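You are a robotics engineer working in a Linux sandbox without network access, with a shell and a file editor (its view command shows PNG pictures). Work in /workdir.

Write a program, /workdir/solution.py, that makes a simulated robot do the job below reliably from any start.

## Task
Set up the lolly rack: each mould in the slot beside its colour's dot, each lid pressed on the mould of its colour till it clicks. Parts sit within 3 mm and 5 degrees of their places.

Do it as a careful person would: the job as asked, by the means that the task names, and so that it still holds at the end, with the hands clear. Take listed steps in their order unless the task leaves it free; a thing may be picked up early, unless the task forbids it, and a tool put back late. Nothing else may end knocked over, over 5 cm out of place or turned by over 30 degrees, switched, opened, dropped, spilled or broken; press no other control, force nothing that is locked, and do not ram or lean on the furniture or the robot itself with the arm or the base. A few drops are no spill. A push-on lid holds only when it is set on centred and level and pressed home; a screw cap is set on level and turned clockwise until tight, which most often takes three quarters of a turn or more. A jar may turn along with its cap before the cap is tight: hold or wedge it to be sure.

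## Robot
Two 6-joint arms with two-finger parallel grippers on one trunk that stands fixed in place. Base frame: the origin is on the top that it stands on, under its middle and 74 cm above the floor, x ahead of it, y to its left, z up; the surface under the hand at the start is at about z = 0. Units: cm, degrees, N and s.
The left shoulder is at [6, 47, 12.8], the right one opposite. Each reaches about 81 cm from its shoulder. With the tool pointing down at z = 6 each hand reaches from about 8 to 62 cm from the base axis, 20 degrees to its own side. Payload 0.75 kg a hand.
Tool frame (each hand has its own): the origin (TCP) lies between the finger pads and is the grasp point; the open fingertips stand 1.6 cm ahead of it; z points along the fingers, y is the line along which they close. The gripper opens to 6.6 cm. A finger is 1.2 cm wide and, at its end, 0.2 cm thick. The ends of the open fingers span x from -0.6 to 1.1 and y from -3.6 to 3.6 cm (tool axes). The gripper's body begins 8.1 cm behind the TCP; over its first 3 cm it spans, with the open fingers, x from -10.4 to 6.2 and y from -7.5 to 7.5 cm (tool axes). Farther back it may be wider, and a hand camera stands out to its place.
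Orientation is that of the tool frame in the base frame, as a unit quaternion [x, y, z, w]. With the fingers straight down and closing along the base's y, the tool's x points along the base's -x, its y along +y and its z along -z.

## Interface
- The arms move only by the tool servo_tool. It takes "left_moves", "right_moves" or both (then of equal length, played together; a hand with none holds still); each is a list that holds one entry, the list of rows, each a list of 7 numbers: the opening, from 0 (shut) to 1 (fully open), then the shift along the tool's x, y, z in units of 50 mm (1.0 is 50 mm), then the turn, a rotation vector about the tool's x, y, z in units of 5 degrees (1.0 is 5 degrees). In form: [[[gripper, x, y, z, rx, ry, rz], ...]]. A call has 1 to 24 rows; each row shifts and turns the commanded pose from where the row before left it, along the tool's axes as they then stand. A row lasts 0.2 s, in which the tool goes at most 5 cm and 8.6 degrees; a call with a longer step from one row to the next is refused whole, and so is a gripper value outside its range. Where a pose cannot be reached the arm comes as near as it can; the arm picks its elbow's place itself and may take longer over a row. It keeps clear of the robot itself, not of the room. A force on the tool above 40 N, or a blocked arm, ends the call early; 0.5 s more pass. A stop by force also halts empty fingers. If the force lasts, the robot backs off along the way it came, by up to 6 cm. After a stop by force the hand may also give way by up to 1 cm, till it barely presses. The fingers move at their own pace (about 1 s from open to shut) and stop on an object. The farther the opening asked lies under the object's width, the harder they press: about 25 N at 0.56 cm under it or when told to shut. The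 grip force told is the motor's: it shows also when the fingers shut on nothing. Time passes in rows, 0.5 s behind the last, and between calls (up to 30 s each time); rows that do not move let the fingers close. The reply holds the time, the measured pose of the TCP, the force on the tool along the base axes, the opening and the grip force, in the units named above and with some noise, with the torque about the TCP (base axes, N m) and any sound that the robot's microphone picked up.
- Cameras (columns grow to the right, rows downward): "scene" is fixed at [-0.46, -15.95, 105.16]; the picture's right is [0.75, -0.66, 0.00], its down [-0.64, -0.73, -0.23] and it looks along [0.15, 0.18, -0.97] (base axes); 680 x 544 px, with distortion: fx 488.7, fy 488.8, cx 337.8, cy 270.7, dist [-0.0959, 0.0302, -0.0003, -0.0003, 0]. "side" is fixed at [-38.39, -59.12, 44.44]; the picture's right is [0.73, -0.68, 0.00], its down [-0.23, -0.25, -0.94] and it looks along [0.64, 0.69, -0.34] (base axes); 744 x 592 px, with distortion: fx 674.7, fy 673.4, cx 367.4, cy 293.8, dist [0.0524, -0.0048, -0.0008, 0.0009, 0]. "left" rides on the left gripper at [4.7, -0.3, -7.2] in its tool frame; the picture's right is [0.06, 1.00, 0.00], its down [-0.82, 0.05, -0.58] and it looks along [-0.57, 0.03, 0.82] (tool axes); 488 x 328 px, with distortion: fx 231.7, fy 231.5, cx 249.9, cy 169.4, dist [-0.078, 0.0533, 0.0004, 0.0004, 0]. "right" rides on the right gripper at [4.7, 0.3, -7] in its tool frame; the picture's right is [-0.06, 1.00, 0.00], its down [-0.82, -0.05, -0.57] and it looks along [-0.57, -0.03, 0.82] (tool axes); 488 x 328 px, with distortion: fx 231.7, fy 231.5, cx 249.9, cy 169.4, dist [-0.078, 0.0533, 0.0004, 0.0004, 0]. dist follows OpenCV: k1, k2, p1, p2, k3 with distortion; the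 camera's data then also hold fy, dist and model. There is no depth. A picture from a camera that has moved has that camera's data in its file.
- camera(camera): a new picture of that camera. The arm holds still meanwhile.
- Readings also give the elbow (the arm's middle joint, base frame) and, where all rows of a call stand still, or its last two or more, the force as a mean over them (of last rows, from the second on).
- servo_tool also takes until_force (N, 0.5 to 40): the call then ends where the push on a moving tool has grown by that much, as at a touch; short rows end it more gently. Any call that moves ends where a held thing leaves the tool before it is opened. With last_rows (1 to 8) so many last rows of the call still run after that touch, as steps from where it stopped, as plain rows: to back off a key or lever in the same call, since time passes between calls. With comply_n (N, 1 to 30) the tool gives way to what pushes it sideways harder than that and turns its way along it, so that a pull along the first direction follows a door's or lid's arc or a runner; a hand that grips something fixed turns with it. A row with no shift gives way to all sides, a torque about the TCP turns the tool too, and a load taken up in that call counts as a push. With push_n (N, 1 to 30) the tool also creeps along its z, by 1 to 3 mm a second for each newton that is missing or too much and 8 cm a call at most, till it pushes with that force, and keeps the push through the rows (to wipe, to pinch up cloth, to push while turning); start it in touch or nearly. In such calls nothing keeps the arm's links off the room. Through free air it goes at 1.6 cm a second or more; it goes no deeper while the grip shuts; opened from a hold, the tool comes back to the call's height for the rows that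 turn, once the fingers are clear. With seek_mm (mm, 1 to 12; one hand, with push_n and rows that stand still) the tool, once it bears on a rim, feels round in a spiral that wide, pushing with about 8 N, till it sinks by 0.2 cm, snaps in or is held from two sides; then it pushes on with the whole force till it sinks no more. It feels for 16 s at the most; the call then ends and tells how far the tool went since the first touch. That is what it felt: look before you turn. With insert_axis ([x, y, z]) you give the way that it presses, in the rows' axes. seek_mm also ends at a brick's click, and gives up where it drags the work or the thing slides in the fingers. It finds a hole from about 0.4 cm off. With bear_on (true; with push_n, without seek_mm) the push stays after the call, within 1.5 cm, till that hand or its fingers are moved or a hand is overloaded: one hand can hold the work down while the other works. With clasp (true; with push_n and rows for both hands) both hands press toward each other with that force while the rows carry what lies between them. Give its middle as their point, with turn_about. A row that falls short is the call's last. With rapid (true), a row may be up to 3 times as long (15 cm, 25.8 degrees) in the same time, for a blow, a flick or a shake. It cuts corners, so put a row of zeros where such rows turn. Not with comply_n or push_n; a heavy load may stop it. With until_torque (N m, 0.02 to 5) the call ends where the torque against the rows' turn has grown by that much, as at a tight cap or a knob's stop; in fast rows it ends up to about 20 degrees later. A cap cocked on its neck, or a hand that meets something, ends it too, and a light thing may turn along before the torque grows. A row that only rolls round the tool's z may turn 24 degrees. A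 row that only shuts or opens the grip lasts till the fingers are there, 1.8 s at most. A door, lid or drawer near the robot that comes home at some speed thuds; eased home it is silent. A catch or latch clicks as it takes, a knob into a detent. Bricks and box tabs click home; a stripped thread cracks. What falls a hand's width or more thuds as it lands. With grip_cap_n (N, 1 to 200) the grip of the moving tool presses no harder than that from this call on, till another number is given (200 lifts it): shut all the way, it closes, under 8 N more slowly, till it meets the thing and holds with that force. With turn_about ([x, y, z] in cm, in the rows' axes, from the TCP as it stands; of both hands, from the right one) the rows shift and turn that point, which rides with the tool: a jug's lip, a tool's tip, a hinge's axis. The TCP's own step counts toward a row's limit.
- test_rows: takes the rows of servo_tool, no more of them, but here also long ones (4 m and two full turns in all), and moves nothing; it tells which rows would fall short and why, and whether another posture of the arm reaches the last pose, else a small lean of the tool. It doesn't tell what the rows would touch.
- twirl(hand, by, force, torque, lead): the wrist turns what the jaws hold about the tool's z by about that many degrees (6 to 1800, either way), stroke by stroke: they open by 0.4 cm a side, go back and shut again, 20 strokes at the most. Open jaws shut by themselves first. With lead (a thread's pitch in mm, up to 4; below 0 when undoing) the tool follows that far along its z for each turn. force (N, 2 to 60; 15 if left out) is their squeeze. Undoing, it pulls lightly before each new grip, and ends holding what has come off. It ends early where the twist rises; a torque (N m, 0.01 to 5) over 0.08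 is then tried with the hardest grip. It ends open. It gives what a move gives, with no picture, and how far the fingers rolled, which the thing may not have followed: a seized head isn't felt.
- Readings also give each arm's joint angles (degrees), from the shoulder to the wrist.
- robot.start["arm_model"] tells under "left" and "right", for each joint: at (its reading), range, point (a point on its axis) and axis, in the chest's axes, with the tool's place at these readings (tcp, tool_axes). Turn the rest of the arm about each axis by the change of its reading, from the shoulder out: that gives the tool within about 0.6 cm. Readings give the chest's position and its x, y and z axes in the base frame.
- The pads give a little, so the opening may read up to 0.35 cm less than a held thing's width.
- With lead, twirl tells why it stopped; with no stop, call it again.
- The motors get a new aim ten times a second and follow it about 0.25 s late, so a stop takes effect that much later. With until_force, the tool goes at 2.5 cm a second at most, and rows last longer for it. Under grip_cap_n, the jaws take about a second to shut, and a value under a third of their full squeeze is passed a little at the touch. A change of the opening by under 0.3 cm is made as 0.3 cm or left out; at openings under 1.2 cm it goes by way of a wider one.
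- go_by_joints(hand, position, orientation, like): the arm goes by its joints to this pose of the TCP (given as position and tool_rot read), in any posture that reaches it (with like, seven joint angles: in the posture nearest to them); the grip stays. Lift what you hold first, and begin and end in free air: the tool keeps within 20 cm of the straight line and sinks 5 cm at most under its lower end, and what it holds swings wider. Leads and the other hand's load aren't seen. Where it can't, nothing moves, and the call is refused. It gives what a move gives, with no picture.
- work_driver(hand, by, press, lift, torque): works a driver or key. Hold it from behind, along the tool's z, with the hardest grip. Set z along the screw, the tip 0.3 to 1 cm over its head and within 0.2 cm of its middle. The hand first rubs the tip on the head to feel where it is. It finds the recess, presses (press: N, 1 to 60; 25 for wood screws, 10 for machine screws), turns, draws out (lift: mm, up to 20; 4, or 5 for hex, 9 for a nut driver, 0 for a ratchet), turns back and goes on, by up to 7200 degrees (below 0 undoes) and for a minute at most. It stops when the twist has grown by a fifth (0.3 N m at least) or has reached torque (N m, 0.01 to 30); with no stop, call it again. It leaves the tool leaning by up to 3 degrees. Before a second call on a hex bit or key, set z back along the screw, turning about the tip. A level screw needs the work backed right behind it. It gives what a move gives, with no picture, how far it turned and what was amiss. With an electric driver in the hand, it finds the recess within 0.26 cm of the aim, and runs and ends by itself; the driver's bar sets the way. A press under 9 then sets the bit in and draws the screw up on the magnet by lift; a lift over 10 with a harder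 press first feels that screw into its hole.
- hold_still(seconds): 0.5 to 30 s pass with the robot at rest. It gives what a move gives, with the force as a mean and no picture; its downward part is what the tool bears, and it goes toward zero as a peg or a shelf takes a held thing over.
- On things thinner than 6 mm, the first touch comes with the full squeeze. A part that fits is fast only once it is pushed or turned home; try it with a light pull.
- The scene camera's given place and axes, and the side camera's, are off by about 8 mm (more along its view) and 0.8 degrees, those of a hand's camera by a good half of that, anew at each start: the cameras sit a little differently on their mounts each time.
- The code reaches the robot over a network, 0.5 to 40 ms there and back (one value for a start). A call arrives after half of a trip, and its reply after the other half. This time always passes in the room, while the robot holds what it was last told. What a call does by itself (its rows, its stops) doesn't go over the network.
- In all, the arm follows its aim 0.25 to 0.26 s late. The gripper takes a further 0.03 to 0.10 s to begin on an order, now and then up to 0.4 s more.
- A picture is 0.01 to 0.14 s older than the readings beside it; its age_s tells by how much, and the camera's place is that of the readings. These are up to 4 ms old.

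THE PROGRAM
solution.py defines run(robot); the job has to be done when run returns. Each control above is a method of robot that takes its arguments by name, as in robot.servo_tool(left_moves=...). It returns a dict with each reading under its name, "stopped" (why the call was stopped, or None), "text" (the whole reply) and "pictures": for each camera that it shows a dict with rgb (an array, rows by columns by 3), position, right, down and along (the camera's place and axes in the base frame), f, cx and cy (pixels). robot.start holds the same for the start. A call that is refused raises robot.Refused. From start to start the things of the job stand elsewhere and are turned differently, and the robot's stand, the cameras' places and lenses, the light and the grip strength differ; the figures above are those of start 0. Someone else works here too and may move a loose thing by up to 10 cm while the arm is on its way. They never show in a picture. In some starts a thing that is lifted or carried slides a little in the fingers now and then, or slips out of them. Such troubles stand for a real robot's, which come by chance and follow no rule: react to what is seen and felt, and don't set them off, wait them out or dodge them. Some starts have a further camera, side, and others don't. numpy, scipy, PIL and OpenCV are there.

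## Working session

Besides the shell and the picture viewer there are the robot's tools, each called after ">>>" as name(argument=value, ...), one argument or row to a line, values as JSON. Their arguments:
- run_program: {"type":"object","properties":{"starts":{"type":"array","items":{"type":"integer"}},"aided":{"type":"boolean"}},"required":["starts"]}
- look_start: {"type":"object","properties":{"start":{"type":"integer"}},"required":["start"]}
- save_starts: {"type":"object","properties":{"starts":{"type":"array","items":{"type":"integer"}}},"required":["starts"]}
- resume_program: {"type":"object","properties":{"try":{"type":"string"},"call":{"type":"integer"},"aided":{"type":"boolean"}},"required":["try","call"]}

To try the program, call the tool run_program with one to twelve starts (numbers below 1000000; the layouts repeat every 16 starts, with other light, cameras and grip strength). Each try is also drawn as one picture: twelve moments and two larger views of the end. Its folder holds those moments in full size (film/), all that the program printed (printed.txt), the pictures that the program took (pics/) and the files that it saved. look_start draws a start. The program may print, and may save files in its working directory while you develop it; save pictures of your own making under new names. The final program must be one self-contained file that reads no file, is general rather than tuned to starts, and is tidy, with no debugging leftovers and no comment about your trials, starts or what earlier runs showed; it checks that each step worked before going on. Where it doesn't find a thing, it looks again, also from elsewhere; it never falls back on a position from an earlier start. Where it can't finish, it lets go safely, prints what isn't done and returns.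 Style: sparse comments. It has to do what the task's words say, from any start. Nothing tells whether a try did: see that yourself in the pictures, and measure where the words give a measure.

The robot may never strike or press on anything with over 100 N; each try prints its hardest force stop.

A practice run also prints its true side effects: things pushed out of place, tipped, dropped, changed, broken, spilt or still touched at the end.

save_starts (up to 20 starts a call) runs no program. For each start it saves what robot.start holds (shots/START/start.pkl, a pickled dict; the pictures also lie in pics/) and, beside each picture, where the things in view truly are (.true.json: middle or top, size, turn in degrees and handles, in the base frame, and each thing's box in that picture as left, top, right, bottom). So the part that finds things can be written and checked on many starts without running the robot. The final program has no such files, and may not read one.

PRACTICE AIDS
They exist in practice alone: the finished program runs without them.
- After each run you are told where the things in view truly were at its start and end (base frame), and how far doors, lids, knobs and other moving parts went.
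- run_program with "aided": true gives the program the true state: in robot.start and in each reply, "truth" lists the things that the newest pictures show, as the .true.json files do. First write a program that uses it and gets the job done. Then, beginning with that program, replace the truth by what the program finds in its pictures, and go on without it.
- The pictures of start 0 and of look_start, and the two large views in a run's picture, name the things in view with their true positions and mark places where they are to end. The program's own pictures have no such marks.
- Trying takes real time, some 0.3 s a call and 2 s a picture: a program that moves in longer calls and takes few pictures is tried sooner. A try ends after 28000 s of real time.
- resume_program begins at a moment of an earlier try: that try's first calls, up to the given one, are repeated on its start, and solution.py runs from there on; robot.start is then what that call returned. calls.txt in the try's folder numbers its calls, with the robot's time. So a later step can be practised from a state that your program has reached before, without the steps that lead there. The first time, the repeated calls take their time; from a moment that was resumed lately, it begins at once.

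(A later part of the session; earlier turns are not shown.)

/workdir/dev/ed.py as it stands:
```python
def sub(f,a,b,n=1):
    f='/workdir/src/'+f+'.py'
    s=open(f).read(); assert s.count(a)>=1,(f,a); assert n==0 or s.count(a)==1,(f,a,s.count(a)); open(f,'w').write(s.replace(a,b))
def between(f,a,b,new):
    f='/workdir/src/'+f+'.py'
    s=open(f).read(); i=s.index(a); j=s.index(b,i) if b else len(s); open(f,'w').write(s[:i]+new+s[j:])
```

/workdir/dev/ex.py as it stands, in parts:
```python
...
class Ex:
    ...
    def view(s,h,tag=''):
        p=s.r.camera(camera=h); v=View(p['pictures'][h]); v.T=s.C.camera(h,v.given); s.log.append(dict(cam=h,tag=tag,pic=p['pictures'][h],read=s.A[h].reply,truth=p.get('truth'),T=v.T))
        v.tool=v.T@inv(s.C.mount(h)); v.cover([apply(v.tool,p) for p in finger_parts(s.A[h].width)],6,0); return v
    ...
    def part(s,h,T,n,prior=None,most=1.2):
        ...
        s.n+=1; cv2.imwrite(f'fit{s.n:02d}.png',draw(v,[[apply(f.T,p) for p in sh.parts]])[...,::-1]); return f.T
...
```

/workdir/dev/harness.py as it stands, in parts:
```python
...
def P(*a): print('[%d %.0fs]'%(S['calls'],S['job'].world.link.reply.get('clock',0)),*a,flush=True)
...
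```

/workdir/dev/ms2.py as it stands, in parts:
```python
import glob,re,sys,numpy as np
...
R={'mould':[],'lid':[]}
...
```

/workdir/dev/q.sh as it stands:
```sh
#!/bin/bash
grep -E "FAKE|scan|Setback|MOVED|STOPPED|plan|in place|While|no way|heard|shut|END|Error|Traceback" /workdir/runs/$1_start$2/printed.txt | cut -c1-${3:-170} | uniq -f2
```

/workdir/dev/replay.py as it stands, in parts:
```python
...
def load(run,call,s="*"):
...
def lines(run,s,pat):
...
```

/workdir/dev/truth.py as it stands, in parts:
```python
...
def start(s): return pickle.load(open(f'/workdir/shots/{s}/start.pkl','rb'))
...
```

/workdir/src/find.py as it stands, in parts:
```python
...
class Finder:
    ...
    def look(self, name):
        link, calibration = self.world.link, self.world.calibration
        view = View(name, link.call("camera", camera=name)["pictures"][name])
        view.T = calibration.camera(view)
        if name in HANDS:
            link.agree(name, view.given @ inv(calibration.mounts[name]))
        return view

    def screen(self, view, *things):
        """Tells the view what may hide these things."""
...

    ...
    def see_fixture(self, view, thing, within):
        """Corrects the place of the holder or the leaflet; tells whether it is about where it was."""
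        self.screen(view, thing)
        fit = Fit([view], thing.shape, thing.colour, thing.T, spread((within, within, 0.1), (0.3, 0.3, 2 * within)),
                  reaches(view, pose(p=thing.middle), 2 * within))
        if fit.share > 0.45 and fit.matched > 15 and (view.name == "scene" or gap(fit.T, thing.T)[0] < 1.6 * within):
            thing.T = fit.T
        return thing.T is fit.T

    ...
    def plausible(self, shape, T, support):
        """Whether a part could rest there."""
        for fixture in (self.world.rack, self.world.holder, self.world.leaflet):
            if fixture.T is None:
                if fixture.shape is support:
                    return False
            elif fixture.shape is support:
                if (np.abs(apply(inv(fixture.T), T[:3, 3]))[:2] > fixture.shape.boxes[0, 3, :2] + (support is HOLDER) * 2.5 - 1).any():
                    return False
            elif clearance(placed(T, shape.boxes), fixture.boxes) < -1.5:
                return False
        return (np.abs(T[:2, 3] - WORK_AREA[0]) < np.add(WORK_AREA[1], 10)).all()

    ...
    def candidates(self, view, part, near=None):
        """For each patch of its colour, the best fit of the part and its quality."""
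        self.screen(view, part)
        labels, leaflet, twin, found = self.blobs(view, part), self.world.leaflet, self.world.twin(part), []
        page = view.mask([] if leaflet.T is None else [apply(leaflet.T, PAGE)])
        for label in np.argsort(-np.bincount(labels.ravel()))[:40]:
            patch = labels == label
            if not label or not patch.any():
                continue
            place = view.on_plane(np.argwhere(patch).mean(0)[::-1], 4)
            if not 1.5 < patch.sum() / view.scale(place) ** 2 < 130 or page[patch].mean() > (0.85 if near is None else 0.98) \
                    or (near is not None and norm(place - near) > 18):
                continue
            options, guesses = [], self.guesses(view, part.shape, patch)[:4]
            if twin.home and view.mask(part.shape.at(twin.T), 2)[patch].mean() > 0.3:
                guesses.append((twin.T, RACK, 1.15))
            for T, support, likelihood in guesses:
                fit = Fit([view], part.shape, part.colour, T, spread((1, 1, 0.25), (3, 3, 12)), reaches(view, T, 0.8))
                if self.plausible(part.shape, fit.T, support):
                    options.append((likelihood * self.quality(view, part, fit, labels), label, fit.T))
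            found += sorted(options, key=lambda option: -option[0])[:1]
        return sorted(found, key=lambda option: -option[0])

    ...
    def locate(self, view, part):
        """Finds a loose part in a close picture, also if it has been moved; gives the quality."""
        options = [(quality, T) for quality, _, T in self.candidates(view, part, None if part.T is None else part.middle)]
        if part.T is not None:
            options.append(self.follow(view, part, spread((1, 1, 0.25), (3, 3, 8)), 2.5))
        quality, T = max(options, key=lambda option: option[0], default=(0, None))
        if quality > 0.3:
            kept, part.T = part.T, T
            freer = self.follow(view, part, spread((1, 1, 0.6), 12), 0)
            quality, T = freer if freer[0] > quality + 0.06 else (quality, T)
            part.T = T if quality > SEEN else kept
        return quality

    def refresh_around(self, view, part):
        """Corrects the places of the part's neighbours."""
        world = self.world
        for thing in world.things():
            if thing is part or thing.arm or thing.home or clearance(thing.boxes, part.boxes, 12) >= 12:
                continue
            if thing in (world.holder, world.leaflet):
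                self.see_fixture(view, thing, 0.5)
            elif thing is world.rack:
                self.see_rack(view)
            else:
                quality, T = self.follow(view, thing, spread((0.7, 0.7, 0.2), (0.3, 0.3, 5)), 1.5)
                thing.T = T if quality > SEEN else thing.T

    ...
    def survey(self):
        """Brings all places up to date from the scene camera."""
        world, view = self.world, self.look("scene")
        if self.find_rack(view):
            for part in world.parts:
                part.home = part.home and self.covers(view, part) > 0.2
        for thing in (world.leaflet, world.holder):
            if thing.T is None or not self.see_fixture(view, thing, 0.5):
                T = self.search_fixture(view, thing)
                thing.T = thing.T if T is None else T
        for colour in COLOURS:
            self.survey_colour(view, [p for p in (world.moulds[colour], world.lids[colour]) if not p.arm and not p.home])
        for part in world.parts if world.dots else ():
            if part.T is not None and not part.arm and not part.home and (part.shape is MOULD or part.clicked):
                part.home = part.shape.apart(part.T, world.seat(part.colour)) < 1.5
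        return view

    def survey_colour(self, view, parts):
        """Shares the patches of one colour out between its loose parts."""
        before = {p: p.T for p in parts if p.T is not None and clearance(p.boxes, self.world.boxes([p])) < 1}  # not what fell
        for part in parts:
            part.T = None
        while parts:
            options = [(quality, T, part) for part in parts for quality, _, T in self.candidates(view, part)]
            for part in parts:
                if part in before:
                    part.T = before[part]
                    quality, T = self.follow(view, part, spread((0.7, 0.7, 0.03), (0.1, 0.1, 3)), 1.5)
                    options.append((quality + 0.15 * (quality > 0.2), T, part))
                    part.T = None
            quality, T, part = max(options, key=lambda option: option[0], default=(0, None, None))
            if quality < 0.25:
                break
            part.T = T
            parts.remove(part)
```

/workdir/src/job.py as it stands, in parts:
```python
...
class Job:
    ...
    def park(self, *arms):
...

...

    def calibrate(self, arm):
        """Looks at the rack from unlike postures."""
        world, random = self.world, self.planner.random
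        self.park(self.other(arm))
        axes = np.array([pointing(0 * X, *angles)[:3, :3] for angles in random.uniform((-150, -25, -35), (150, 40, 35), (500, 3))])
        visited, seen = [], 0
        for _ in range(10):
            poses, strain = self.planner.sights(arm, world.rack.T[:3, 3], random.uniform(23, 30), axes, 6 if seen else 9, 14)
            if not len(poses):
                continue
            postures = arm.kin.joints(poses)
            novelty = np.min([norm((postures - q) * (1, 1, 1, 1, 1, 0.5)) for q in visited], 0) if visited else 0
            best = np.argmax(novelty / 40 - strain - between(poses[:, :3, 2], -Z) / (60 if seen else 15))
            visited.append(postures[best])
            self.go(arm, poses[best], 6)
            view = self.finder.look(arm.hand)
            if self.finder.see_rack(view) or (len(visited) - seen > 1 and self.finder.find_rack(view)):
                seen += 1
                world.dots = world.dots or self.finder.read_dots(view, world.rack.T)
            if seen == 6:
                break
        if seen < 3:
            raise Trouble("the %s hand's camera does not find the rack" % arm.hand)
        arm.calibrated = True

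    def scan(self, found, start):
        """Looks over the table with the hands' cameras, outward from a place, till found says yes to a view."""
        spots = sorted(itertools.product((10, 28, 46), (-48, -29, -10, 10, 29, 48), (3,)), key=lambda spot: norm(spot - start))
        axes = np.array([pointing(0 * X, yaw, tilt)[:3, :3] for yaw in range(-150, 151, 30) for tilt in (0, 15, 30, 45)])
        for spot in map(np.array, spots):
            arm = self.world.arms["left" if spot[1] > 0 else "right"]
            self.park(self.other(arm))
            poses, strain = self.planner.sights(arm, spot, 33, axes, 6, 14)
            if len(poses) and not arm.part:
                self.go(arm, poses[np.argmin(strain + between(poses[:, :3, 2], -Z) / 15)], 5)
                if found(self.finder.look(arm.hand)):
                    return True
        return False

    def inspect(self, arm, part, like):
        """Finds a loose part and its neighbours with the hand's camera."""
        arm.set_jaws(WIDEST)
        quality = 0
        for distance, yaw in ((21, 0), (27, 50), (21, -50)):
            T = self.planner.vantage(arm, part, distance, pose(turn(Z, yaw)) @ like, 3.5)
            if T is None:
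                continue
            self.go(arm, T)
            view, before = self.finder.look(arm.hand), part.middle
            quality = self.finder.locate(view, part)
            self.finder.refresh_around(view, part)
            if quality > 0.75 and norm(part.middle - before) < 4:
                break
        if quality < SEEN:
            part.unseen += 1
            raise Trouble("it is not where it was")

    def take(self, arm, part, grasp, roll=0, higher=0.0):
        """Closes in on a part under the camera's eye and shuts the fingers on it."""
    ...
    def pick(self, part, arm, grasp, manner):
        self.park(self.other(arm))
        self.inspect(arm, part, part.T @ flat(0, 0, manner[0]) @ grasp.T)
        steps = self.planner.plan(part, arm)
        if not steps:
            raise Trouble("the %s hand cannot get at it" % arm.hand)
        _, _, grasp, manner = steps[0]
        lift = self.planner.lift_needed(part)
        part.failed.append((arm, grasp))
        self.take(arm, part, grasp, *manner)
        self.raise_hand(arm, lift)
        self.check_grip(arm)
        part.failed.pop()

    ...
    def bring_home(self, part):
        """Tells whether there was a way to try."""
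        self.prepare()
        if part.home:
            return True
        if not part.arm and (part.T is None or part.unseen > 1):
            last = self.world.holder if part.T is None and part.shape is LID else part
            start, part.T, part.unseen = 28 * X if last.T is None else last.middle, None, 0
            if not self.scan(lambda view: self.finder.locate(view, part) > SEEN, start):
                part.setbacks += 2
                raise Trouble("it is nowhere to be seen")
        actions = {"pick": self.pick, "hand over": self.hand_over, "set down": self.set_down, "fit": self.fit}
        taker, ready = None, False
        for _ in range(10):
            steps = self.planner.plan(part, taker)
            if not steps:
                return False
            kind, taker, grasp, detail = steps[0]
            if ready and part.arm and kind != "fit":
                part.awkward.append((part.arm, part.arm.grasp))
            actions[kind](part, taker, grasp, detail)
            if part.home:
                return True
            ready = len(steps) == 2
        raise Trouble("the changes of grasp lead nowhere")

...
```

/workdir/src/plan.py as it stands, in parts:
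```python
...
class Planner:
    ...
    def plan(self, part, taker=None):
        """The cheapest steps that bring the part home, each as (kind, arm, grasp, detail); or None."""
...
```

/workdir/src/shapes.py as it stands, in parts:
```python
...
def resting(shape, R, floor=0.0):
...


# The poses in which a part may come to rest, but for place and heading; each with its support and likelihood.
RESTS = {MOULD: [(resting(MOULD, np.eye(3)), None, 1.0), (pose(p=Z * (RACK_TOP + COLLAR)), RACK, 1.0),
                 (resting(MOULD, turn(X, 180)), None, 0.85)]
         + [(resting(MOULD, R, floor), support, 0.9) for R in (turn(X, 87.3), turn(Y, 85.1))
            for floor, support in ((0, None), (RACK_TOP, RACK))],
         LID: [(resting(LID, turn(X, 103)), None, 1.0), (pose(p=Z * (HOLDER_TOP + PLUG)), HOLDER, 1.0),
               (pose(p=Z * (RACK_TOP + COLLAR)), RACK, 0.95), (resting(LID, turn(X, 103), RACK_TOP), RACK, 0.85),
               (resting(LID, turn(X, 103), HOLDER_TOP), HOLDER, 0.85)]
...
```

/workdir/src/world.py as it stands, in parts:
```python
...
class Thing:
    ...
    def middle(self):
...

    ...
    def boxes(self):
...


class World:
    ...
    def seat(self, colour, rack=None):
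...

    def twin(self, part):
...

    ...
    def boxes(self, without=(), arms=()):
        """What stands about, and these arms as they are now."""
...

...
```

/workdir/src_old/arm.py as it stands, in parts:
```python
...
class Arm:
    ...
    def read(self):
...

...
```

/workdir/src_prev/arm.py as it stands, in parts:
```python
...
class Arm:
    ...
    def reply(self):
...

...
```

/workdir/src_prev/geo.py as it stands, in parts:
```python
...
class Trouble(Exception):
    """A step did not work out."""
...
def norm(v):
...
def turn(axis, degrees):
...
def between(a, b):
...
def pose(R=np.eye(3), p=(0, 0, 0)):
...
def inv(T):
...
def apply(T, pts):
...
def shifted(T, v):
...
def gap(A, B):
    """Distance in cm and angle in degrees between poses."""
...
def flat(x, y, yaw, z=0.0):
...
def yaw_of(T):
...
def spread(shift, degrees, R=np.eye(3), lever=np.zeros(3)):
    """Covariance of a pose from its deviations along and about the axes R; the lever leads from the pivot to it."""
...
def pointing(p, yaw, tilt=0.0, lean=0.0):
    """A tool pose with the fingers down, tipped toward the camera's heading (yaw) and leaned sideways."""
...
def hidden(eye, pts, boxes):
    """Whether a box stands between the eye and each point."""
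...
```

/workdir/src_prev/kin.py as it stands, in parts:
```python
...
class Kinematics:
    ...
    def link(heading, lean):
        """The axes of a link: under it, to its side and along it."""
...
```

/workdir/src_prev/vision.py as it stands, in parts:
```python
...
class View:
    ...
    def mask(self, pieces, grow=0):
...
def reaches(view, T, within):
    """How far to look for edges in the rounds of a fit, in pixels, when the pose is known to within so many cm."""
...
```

```bash
cd /workdir; sed -n 1,98p src/geo.py | grep -E "^def |^[A-Z]|\"\"\"" ; cat > dev/e2.py <<'E'
from ed import *
between('shapes','RESTS = {MOULD','         LID: [','''RESTS = {MOULD: [(resting(MOULD, np.eye(3)), None, 1.0), (pose(p=Z * (RACK_TOP + COLLAR)), RACK, 1.0),
                 (resting(MOULD, turn(X, 180)), None, 0.85), (resting(MOULD, np.eye(3), RACK_TOP), RACK, 0.85),
                 (resting(MOULD, np.eye(3), HOLDER_TOP), HOLDER, 0.75)]
         + [(resting(MOULD, R, floor), support, likelihood) for R in (turn(X, 87.3), turn(Y, 85.1))
            for floor, support, likelihood in ((0, None, 0.9), (RACK_TOP, RACK, 0.9), (HOLDER_TOP, HOLDER, 0.75))],
''')
sub('find','''        self.screen(view, thing)
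        fit = Fit([view], thing.shape, thing.colour, thing.T, spread((within, within, 0.1), (0.3, 0.3, 2 * within)),
''','''        self.screen(view, thing)
        level = resting(thing.shape, turn(Z, math.degrees(math.atan2(thing.T[1, 0], thing.T[0, 0]))))
        fit = Fit([view], thing.shape, thing.colour, shifted(level, thing.T[:3, 3] * (1, 1, 0)),
                  spread((within, within, 0.1), (0.3, 0.3, 2 * within)),
''')
sub('find','''                  spread((within, within, 0.1), (0.3, 0.3, 2 * within)),
                  reaches(''','''                  spread((within, within, 0.1), (0.3, 0.3, 2 * within)), reaches(''')
sub('find','''        """Whether a part could rest there."""
''','''        """Whether a part could rest there; an upright lid may hang on a rim by its plate."""
        overhang = 3.0 if shape is LID and T[2, 2] > 0.8 else 0.5
''')
sub('find','''if (np.abs(apply(inv(fixture.T), T[:3, 3]))[:2] > fixture.shape.boxes[0, 3, :2] + (support is HOLDER) * 2.5 - 1).any():''',
'''if (np.abs(apply(inv(fixture.T) @ T, shape.middle))[:2] > fixture.shape.boxes[0, 3, :2] + overhang).any():''')
sub('find','''                if self.plausible(part.shape, fit.T, support):
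                    options.append((likelihood * self.quality(view, part, fit, labels), label, fit.T))
''','''                early = part.shape is LID and support is RACK and not twin.home
                if self.plausible(part.shape, fit.T, support):
                    options.append(((0.7 if early else likelihood) * self.quality(view, part, fit, labels), fit.T))
''')
sub('find','''        options = [(quality, T) for quality, _, T in self.candidates(view, part, None if part.T is None else part.middle)]
''','''        options = self.candidates(view, part, None if part.T is None else part.middle)
''')
sub('find','for quality, _, T in self.candidates(view, part)]','for quality, T in self.candidates(view, part)]')
sub('find','''            part.T = T if quality > SEEN else kept
        return quality
''','''            part.T = None
            if SEEN < quality < 0.85 and self.claims(view, self.world.twin(part), view.mask(part.shape.at(T)), quality + 0.1):
                quality = 0
            part.T = T if quality > SEEN else kept
        return quality

    def claims(self, view, part, patch, least):
        """Whether a loose part explains the patch at least so well; if so, that is its place."""
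        for quality, T in [] if part.arm or part.home else self.candidates(view, part):
            if quality > least and view.mask(part.shape.at(T))[patch].mean() > 0.5:
                part.T = T
                return True
        return False

    def note_home(self, part):
        """Notes a mould that is seen to hang in its slot, or a lid that has clicked and is seen on its mould."""
        if self.world.dots and part.T is not None and not part.arm and not part.home and (part.shape is MOULD or part.clicked):
            part.home = gap(part.T, self.world.seat(part.colour))[0] < 1 and between(part.T[:3, 2], Z) < 15
''')
between('find','''        for part in world.parts if world.dots else ():''','''        return view''','''        for part in world.parts:
            self.note_home(part)
''')
sub('find','''        """Corrects the places of the part's neighbours."""
        world = self.world
''','''        """Corrects the places of the part's neighbours, and finds those that were hidden."""
        world = self.world
        for other in world.parts:
            if other.T is None:
                self.locate(view, other)
''')
sub('job','''            raise Trouble("it is not where it was")
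''','''            raise Trouble("it is not where it was")
        self.finder.note_home(part)
''')
sub('job','''        self.inspect(arm, part, part.T @ flat(0, 0, manner[0]) @ grasp.T)
''','''        self.inspect(arm, part, part.T @ flat(0, 0, manner[0]) @ grasp.T)
        if part.home:
            return
''')
sub('job','''            steps = self.planner.plan(part, taker)
            if not steps:
                return False
''','''            steps = self.planner.plan(part, taker)
            if not steps and not part.arm:
                self.inspect(self.nearest(part.middle), part, pointing(0 * X, 0))
                steps = None if part.home else self.planner.plan(part)
            if not steps:
                return part.home
''')
sub('job','''    def calibrate(self, arm):''','''    def nearest(self, place):
        """The arm on that side, with the other one parked."""
        arm = self.world.arms["left" if place[1] > 0 else "right"]
        self.park(self.other(arm))
        return arm

    def calibrate(self, arm):''')
sub('job','''            arm = self.world.arms["left" if spot[1] > 0 else "right"]
            self.park(self.other(arm))
''','''            arm = self.nearest(spot)
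''')
E
cd dev; python3 e2.py; grep -n "candidates" ../src/*.py harness.py shaken.py; sed -n 71,87p harness.py
```

```text
"""Sets up the lolly rack: each mould in the slot by its colour's dot, then each lid pressed onto its mould."""
X, Y, Z = np.eye(3)
HANDS = ("left", "right")
OTHER = {"left": "right", "right": "left"}
    """A step did not work out."""
def norm(v):
def unit(v):
def rot(vec):
def rotvec(R):
def turn(axis, degrees):
def between(a, b):
def pose(R=np.eye(3), p=(0, 0, 0)):
def inv(T):
def apply(T, pts):
def shifted(T, v):
def backed(T, distance):
def nudged(T, d):
    """T shifted by d[:3] and turned about its own origin by d[3:], both in the outer frame."""
def offset(A, B):
    """The d with nudged(A, d) == B."""
def gap(A, B):
    """Distance in cm and angle in degrees between poses."""
def line(A, B, count):
    """So many poses from A, which is left out, to B."""
def flat(x, y, yaw, z=0.0):
def yaw_of(T):
../src/find.py:197:    def candidates(self, view, part, near=None):
../src/find.py:233:        options = self.candidates(view, part, None if part.T is None else part.middle)
../src/find.py:249:        for quality, T in [] if part.arm or part.home else self.candidates(view, part):
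../src/find.py:326:            options = [(quality, T, part) for part in parts for quality, T in self.candidates(view, part)]
def after_follow(s,r,c,v,p,*a,**k):
    if sys._getframe(2).f_code.co_name in('take','fit','refresh_around'):
        mark(v,p.shape,r[1]); P('   see',p,'q %.2f'%r[0],deg(offset(c,r[1])),tru(p) if sys._getframe(2).f_code.co_name=='fit' else '')
wrap(Finder,'follow',after_follow,lambda s,v,p,*a,**k:p.T.copy())
def after_loc(s,r,c,v,p):
    if p.T is not None: mark(v,p.shape,p.T)
    P('   locate',p,'q %.2f'%r,p.T is not None and (p.middle,round(between(p.T[:3,2],Z))),c is not None and p.T is not None and round(p.shape.apart(c,p.T),2),tru(p))
wrap(Finder,'locate',after_loc,lambda s,v,p:p.T)
def after_held(s,r,c,v,a):
    mark(v,a.part.shape,a.T@a.grip); P('   held',a.part,'q %.2f'%r,'w %.2f'%a.width,'change',deg(offset(c,a.grip)),'vs',gname(a.grasp),deg(offset(inv(a.grasp.T),a.grip)),tru(a.part))
wrap(Finder,'see_held',after_held,lambda s,v,a:a.grip.copy())
def after_survey(s,v,c):
    W=s.world; v.blockers=TABLE
    for t in W.things():
        if t is not W.rack: mark(v,t.shape,t.T)
    P('survey',' '.join('%s%s:%s'%(p.colour[0],p.shape.name[0],'?' if p.T is None else '%.0f,%.0f/%d'%(*p.middle[:2],between(p.T[:3,2],Z))) for p in W.parts if not p.home),[t.shape.name for t in (W.rack,W.holder,W.leaflet) if t.T is None] or '')
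wrap(Finder,'survey',after_survey)
```

```bash
cd /workdir/dev; sed -n 94,98p ../src/geo.py; python3 - <<'E'
from ed import *
sub('find','''        level = resting(thing.shape, turn(Z, math.degrees(math.atan2(thing.T[1, 0], thing.T[0, 0]))))
        fit = Fit([view], thing.shape, thing.colour, shifted(level, thing.T[:3, 3] * (1, 1, 0)),
                  spread((within, within, 0.1), (0.3, 0.3, 2 * within)), reaches(''','''        level = flat(*thing.T[:2, 3], yaw_of(thing.T)) @ resting(thing.shape, np.eye(3))
        fit = Fit([view], thing.shape, thing.colour, level, spread((within, within, 0.1), (0.3, 0.3, 2 * within)),
                  reaches(''')
E
grep -n "yaw_of" ../src/*.py
cat > sv.py <<'E'
# re-surveys every logged scene picture from no knowledge of the loose parts, and compares with the truth
from replay import *
from multiprocessing import Pool
def one(a):
    run,s=a; out=[]; n=0
    calls=[c for c,l in lines(run,s,r'\] survey')][1:]
    for call in calls[::int(sys.argv[2])]:
        try: J,W,v=load(run,call,s)
        except Exception as e: continue
        truth={t['name']:t for t in W.link.reply.get('truth',[])}
        st=pickle.load(open('/workdir/runs/%03d_start%s/st/%03d.pkl'%(run,s,call),'rb'))
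        truth=st.get('truth') or truth
        for p in W.parts:
            if not p.home and not p.arm: p.T=None
        loose=[p for p in W.parts if p.T is None]
        J.finder.look=lambda name:v
        J.finder.survey()
        for p in loose:
            t=truth.get(str(p))
            if t is None: continue
            n+=1
            if p.T is None: out.append((run,s,call,str(p),'unseen',t['centre'],t['tilt']))
            elif norm(p.middle-t['centre'])>2 or abs(between(p.T[:3,2],Z)-t['tilt'])>20: out.append((run,s,call,str(p),p.middle.round(1).tolist(),round(float(between(p.T[:3,2],Z))),t['centre'],t['tilt']))
    return n,out
if __name__=='__main__':
    jobs=[(int(d.split('/')[-1][:3]),int(d.split('start')[1])) for d in sorted(glob.glob('/workdir/runs/0%s_start*'%sys.argv[1]))]
    with Pool(os.cpu_count()) as P: R=P.map(one,jobs)
    print(sum(n for n,_ in R),'checks',sum(len(o) for _,o in R),'bad')
    seen=set()
    for _,o in R:
        for x in o:
            k=x[:2]+(x[3],str(x[-2]))
            if k not in seen: seen.add(k); print(*x)
E
sed -n 10,12p harness.py; sed -n 39,60p harness.py; nproc
```

```text
def yaw_of(T):
    return math.degrees(math.atan2(T[1, 0], T[0, 0]))


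../src/calib.py:25:        self.x[self.TARGET] = T[0, 3], T[1, 3], math.radians(yaw_of(T))
../src/find.py:79:        level = flat(*thing.T[:2, 3], yaw_of(thing.T)) @ resting(thing.shape, np.eye(3))
../src/geo.py:95:def yaw_of(T):
def tru(p):
    c,t=TR.get(str(p),(-1,None))[:2]
    return 'true %s yaw %s tilt %s'%(t['centre'],t['yaw'],t['tilt']) if c==S['calls'] else ''
def after_call(s,r,c,name,**k):
    for t in r.get('truth') or []:
        o=TR.get(t['name']); th=named(S['job'].world).get(t['name'])
        if o and th and not th.arm and norm(np.subtract(o[1]['centre'],t['centre']))>0.45 and o[2]==th.home and not o[3]: P('   !!MOVED',t['name'],o[1]['centre'],'->',t['centre'],t['yaw'],t['tilt'])
        TR[t['name']]=(S['calls'],t,th and th.home,th and bool(th.arm))
    if r.get('stopped'): P('   STOPPED',r['stopped'])
    for l in r['text'].splitlines():
        if l.startswith('heard'): P('   ',l)
def before_call(s,name,**k): S['calls']+=1
wrap(Link,'call',after_call,before_call)
def state():
    W=S['job'].world
    return dict(x=W.calibration.x.copy(),P=W.calibration.P.copy(),dots=W.dots,reply={k:v for k,v in W.link.reply.items() if k!='truth'},
        things=[(None if t.T is None else t.T.copy(),t.home,t.arm and t.arm.hand) for t in (W.rack,W.holder,W.leaflet,*W.parts)],
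        grips={h:a.grip for h,a in W.arms.items()})
def after_look(s,v,c,name):
    flush(); S['view']=v; v.call=S['calls']
    if name!='scene':
        W=s.world; d=deg(offset(W.arms[name].T@W.calibration.mount(name),v.T))
        pass
    os.makedirs('st',exist_ok=True); pickle.dump(state(),open('st/%03d.pkl'%v.call,'wb'))
wrap(Finder,'look',after_look)
2
```

```bash
cd /workdir/dev; python3 - <<'E'
s=open('sv.py').read()
a=s.index("        truth={t['name']"); b=s.index("        for p in W.parts:")
s=s[:a]+"""        truth={t['name']:t for t in pickle.load(open('/workdir/runs/%03d_start%s/start.pkl'%(run,s),'rb')).get('truth',[])}
        if call!=calls[0]:
            for p in W.parts:
                if str(p) in truth and (p.T is None or norm(p.middle-truth[str(p)]['centre'])>1.5): del truth[str(p)]
"""+s[b:]
s=s.replace("calls[::int(sys.argv[2])]","calls[:int(sys.argv[2])]")
open('sv.py','w').write(s)
E
time python3 sv.py '[12][06-9]' 1
```

```text
480 checks 5 bad
16 22 37 green lid unseen [39.7, -33.5, 1.8] 103
16 22 37 red lid unseen [30.2, -35.8, 1.8] 103
16 4 36 blue mould unseen [24.8, 49.0, 4.4] 0
20 85 35 yellow lid unseen [18.1, -23.1, 1.8] 103
20 85 35 red lid [33.9, -21.2, 1.8] 104 [32.1, -23.4, 1.8] 103
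real	2m15.334s
user	4m15.851s
sys	0m0.691s
```

```bash
cd /workdir/dev; cat > lq.py <<'E'
from replay import *
np.set_printoptions(precision=1,suppress=True)
def show(W): return [(str(p),p.home,p.T is not None and p.middle) for p in (W.moulds['red'],W.lids['red'])]
for call in (247,260,324):
    J,W,v=load(20,call,92); J.finder.look=lambda n:v; J.finder.survey(); print(call,show(W))
for call in (250,252,262,274,278,300,304):
    J,W,v=load(20,call,92); q=J.finder.locate(v,W.moulds['red']); print(call,'%.2f'%q,show(W))
E
python3 lq.py; cd ..; for s in 80 81 82 83 84 85 86 87 88 89 91; do echo == $s; dev/q.sh 020 $s 150 | grep -E "Setback|MOVED|FAKE (drop|before|slip|rack \[)|no way|While" | grep -v "fake" | cut -c1-110; done; python3 dev/ms2.py 20
```

```text
247 [('red mould', np.True_, array([ 32.9, -12.7,   5. ])), ('red lid', False, array([ 38.7, -33.3,   6.8]))]
260 [('red mould', np.True_, array([ 32.6, -12.5,   5. ])), ('red lid', False, array([ 38.5, -33.4,   6.8]))]
324 [('red mould', np.True_, array([ 32.6, -12.6,   5. ])), ('red lid', False, array([ 43.7, -24.8,   1.7]))]
250 0.00 [('red mould', np.False_, array([ 39.6, -33.4,   4.5])), ('red lid', False, array([ 38.6, -33.6,   6.3]))]
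252 0.00 [('red mould', np.False_, array([ 40.8, -29.6,   1. ])), ('red lid', False, array([ 38.5, -33.6,   6.3]))]
262 0.00 [('red mould', np.False_, array([ 39.4, -33.5,   4.5])), ('red lid', False, array([ 38.5, -33.6,   6.3]))]
274 0.59 [('red mould', np.False_, array([ 38.7, -33.3,   4.6])), ('red lid', False, array([ 31.8, -13.3,   8.6]))]
278 0.00 [('red mould', np.False_, array([ 38.7, -33.3,   4.6])), ('red lid', False, array([ 38.5, -33.6,   6.4]))]
300 0.57 [('red mould', np.False_, array([ 38.7, -33.4,   4.5])), ('red lid', False, array([ 31.8, -13.3,   8.6]))]
304 0.00 [('red mould', np.False_, array([ 38.7, -33.4,   4.5])), ('red lid', False, array([ 38.4, -33.5,   6.3]))]
== 80
[284 459s] FAKE drop green lid at [28.58 -1.83 25.37]
[317 503s] FAKE drop green lid at [28.32 -1.2  23.22]
== 81
Setback with the green mould: the left arm was stopped: stopped in row 6 (left hand): the held thing left the 
[205 348s] FAKE drop yellow mould at [35.63  8.75 21.62]
[236 400s] FAKE drop yellow mould at [23.88 24.3  20.27]
[237 400s]    !!MOVED red mould [20.7, 26.6, 4.4] -> [18.1, 28.8, 1.3] -119.0 87
[383 628s] FAKE before take blue lid [6.81 0.65 0.  ]
Setback with the blue lid: it was lost from sight.
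[632 1009s] FAKE before take red lid [ 2.84 -9.47  0.  ]
Setback with the red lid: it was lost from sight.
== 82
[91 181s] FAKE drop green mould at [14.34  6.03 20.37]
[185 324s] FAKE before inspect yellow mould [-0.53 -6.28  0.  ]
[268 450s] FAKE before inspect blue lid [-4.76 -7.6   0.  ]
[352 577s] FAKE drop green lid at [ 36.03 -23.35  18.2 ]
== 83
[180 303s] FAKE drop red mould at [21.23 11.33 20.58]
[237 379s] FAKE before inspect green lid [-7.91  5.79  0.  ]
[347 557s] FAKE slip over the mould yellow lid
== 84
[146 254s] FAKE drop yellow mould at [33.94  9.76 20.38]
Setback with the yellow mould: it is not where it was.
Setback with the yellow mould: it is not where it was.
[197 348s]    !!MOVED yellow mould [34.1, 9.3, 12.6] -> [24.5, 19.0, 1.3] 123.0 88
[241 418s] FAKE drop yellow mould at [13.66 32.69 14.27]
[254 444s]    !!MOVED yellow mould [17.9, 39.7, 1.3] -> [18.2, 31.6, 1.3] -41.0 88
[255 445s]    !!MOVED yellow mould [18.2, 31.6, 1.3] -> [18.2, 30.0, 1.3] -42.0 88
Setback with the yellow mould: it was lost from sight.
[312 535s] FAKE before inspect blue lid [5.46 5.67 0.  ]
[353 607s] FAKE rack [-0.12  6.25  0.  ] -3.9897860160553975
Setback with the blue lid: the rack is not where it was.
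[504 826s] FAKE before inspect red lid [ 4.34 -3.35  0.  ]
== 85
[48 99s] FAKE drop blue mould at [34.63 21.89 23.62]
[49 100s]    !!MOVED red mould [29.3, 31.9, 4.4] -> [27.5, 32.8, 4.4] -16.0 0
[70 133s]    !!MOVED red mould [27.5, 32.8, 4.4] -> [28.8, 32.8, 4.4] -20.0 0
[263 440s] FAKE before take blue lid [ 6.12 -5.98  0.  ]
Setback with the blue lid: it was lost from sight.
[334 544s] FAKE before inspect green lid [-5.38  5.78  0.  ]
[353 578s] FAKE drop green lid at [28.44  3.93 23.62]
== 86
[49 104s] FAKE drop blue mould at [32.55  7.31 20.2 ]
[148 276s] FAKE before take yellow mould [-3.85  6.67  0.  ]
Setback with the yellow mould: it was lost from sight.
[198 361s] FAKE drop yellow mould at [25.1  52.01 32.02]
There is no way to bring the green lid home for now.
[356 606s] FAKE before take yellow lid [ 4.98 -4.35  0.  ]
Setback with the yellow lid: it was lost from sight.
== 87
There is no way to bring the blue lid home for now.
[263 420s] FAKE before take yellow lid [-1.77 -6.94  0.  ]
Setback with the yellow lid: it was lost from sight.
[370 594s] FAKE drop red lid at [32.72  1.09 23.38]
== 88
[54 105s] FAKE rack [2.58 5.78 0.  ] 9.945447581813543
Setback with the blue mould: the rack is not where it was.
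[119 210s] FAKE drop green mould at [ 34.7  -30.71  25.51]
[367 593s] FAKE drop green lid at [ 53.5 -12.6  32.7]
[377 606s] FAKE before inspect green lid [ 6.26 -4.13  0.  ]
Setback with the yellow lid: it is nowhere to be seen.
== 89
[262 414s] FAKE drop blue lid at [34.25 35.23 25.54]
[344 540s] FAKE slip over the mould blue lid
Setback with the blue lid: it is nowhere to be seen.
[440 677s] FAKE drop blue lid at [31.32 18.9  20.29]
Setback with the blue lid: it is nowhere to be seen.
== 91
[51 106s] FAKE drop blue mould at [33.77  4.39 19.66]
[123 218s] FAKE drop blue mould at [33.17  3.03 18.62]
[405 640s] FAKE slip over the mould yellow lid
mould 48 blocked 3
  ok rms1 [0.06 0.06 0.23 0.24 0.19 0.1 ] rms2 [0.07 0.06 0.24 0.25 0.15 0.1 ] rms diff [0.05 0.06 0.17 0.23 0.19 0.1 ] mean [ 0.    0.04 -0.14  0.14  0.03  0.01]
  blocked rms1 [0.07 0.08 0.15 0.33 0.15 0.05] rms2 [0.05 0.17 0.1  1.13 0.24 0.05] rms diff [0.03 0.08 0.07 0.81 0.22 0.06] mean [ 0.01  0.11  0.47  0.13 -0.36  0.11]
lid 50 blocked 0
  ok rms1 [0.06 0.06 0.21 0.21 0.15 0.13] rms2 [0.07 0.07 0.23 0.22 0.14 0.12] rms diff [0.05 0.07 0.19 0.25 0.15 0.16] mean [ 0.01  0.01 -0.16  0.08  0.05  0.01]
```

```bash
cd /workdir; ls; cat solution.py; wc -l src/*.py; ls runs | tail -20
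```

```text
dev
final.py
pics
runs
shots
solution.py
src
src_old
src_prev
start0
import sys; sys.path[:0]=['/workdir/src','/workdir/dev']
from shaken import run
   195 src/arm.py
    72 src/calib.py
   337 src/find.py
   166 src/geo.py
   408 src/job.py
    85 src/kin.py
   237 src/plan.py
   123 src/shapes.py
   263 src/vision.py
    85 src/world.py
  1971 total
019_start68
019_start69
019_start70
019_start72
019_start74
019_start75
019_start76
019_start79
020_start80
020_start81
020_start82
020_start83
020_start84
020_start85
020_start86
020_start87
020_start88
020_start89
020_start91
020_start92
```

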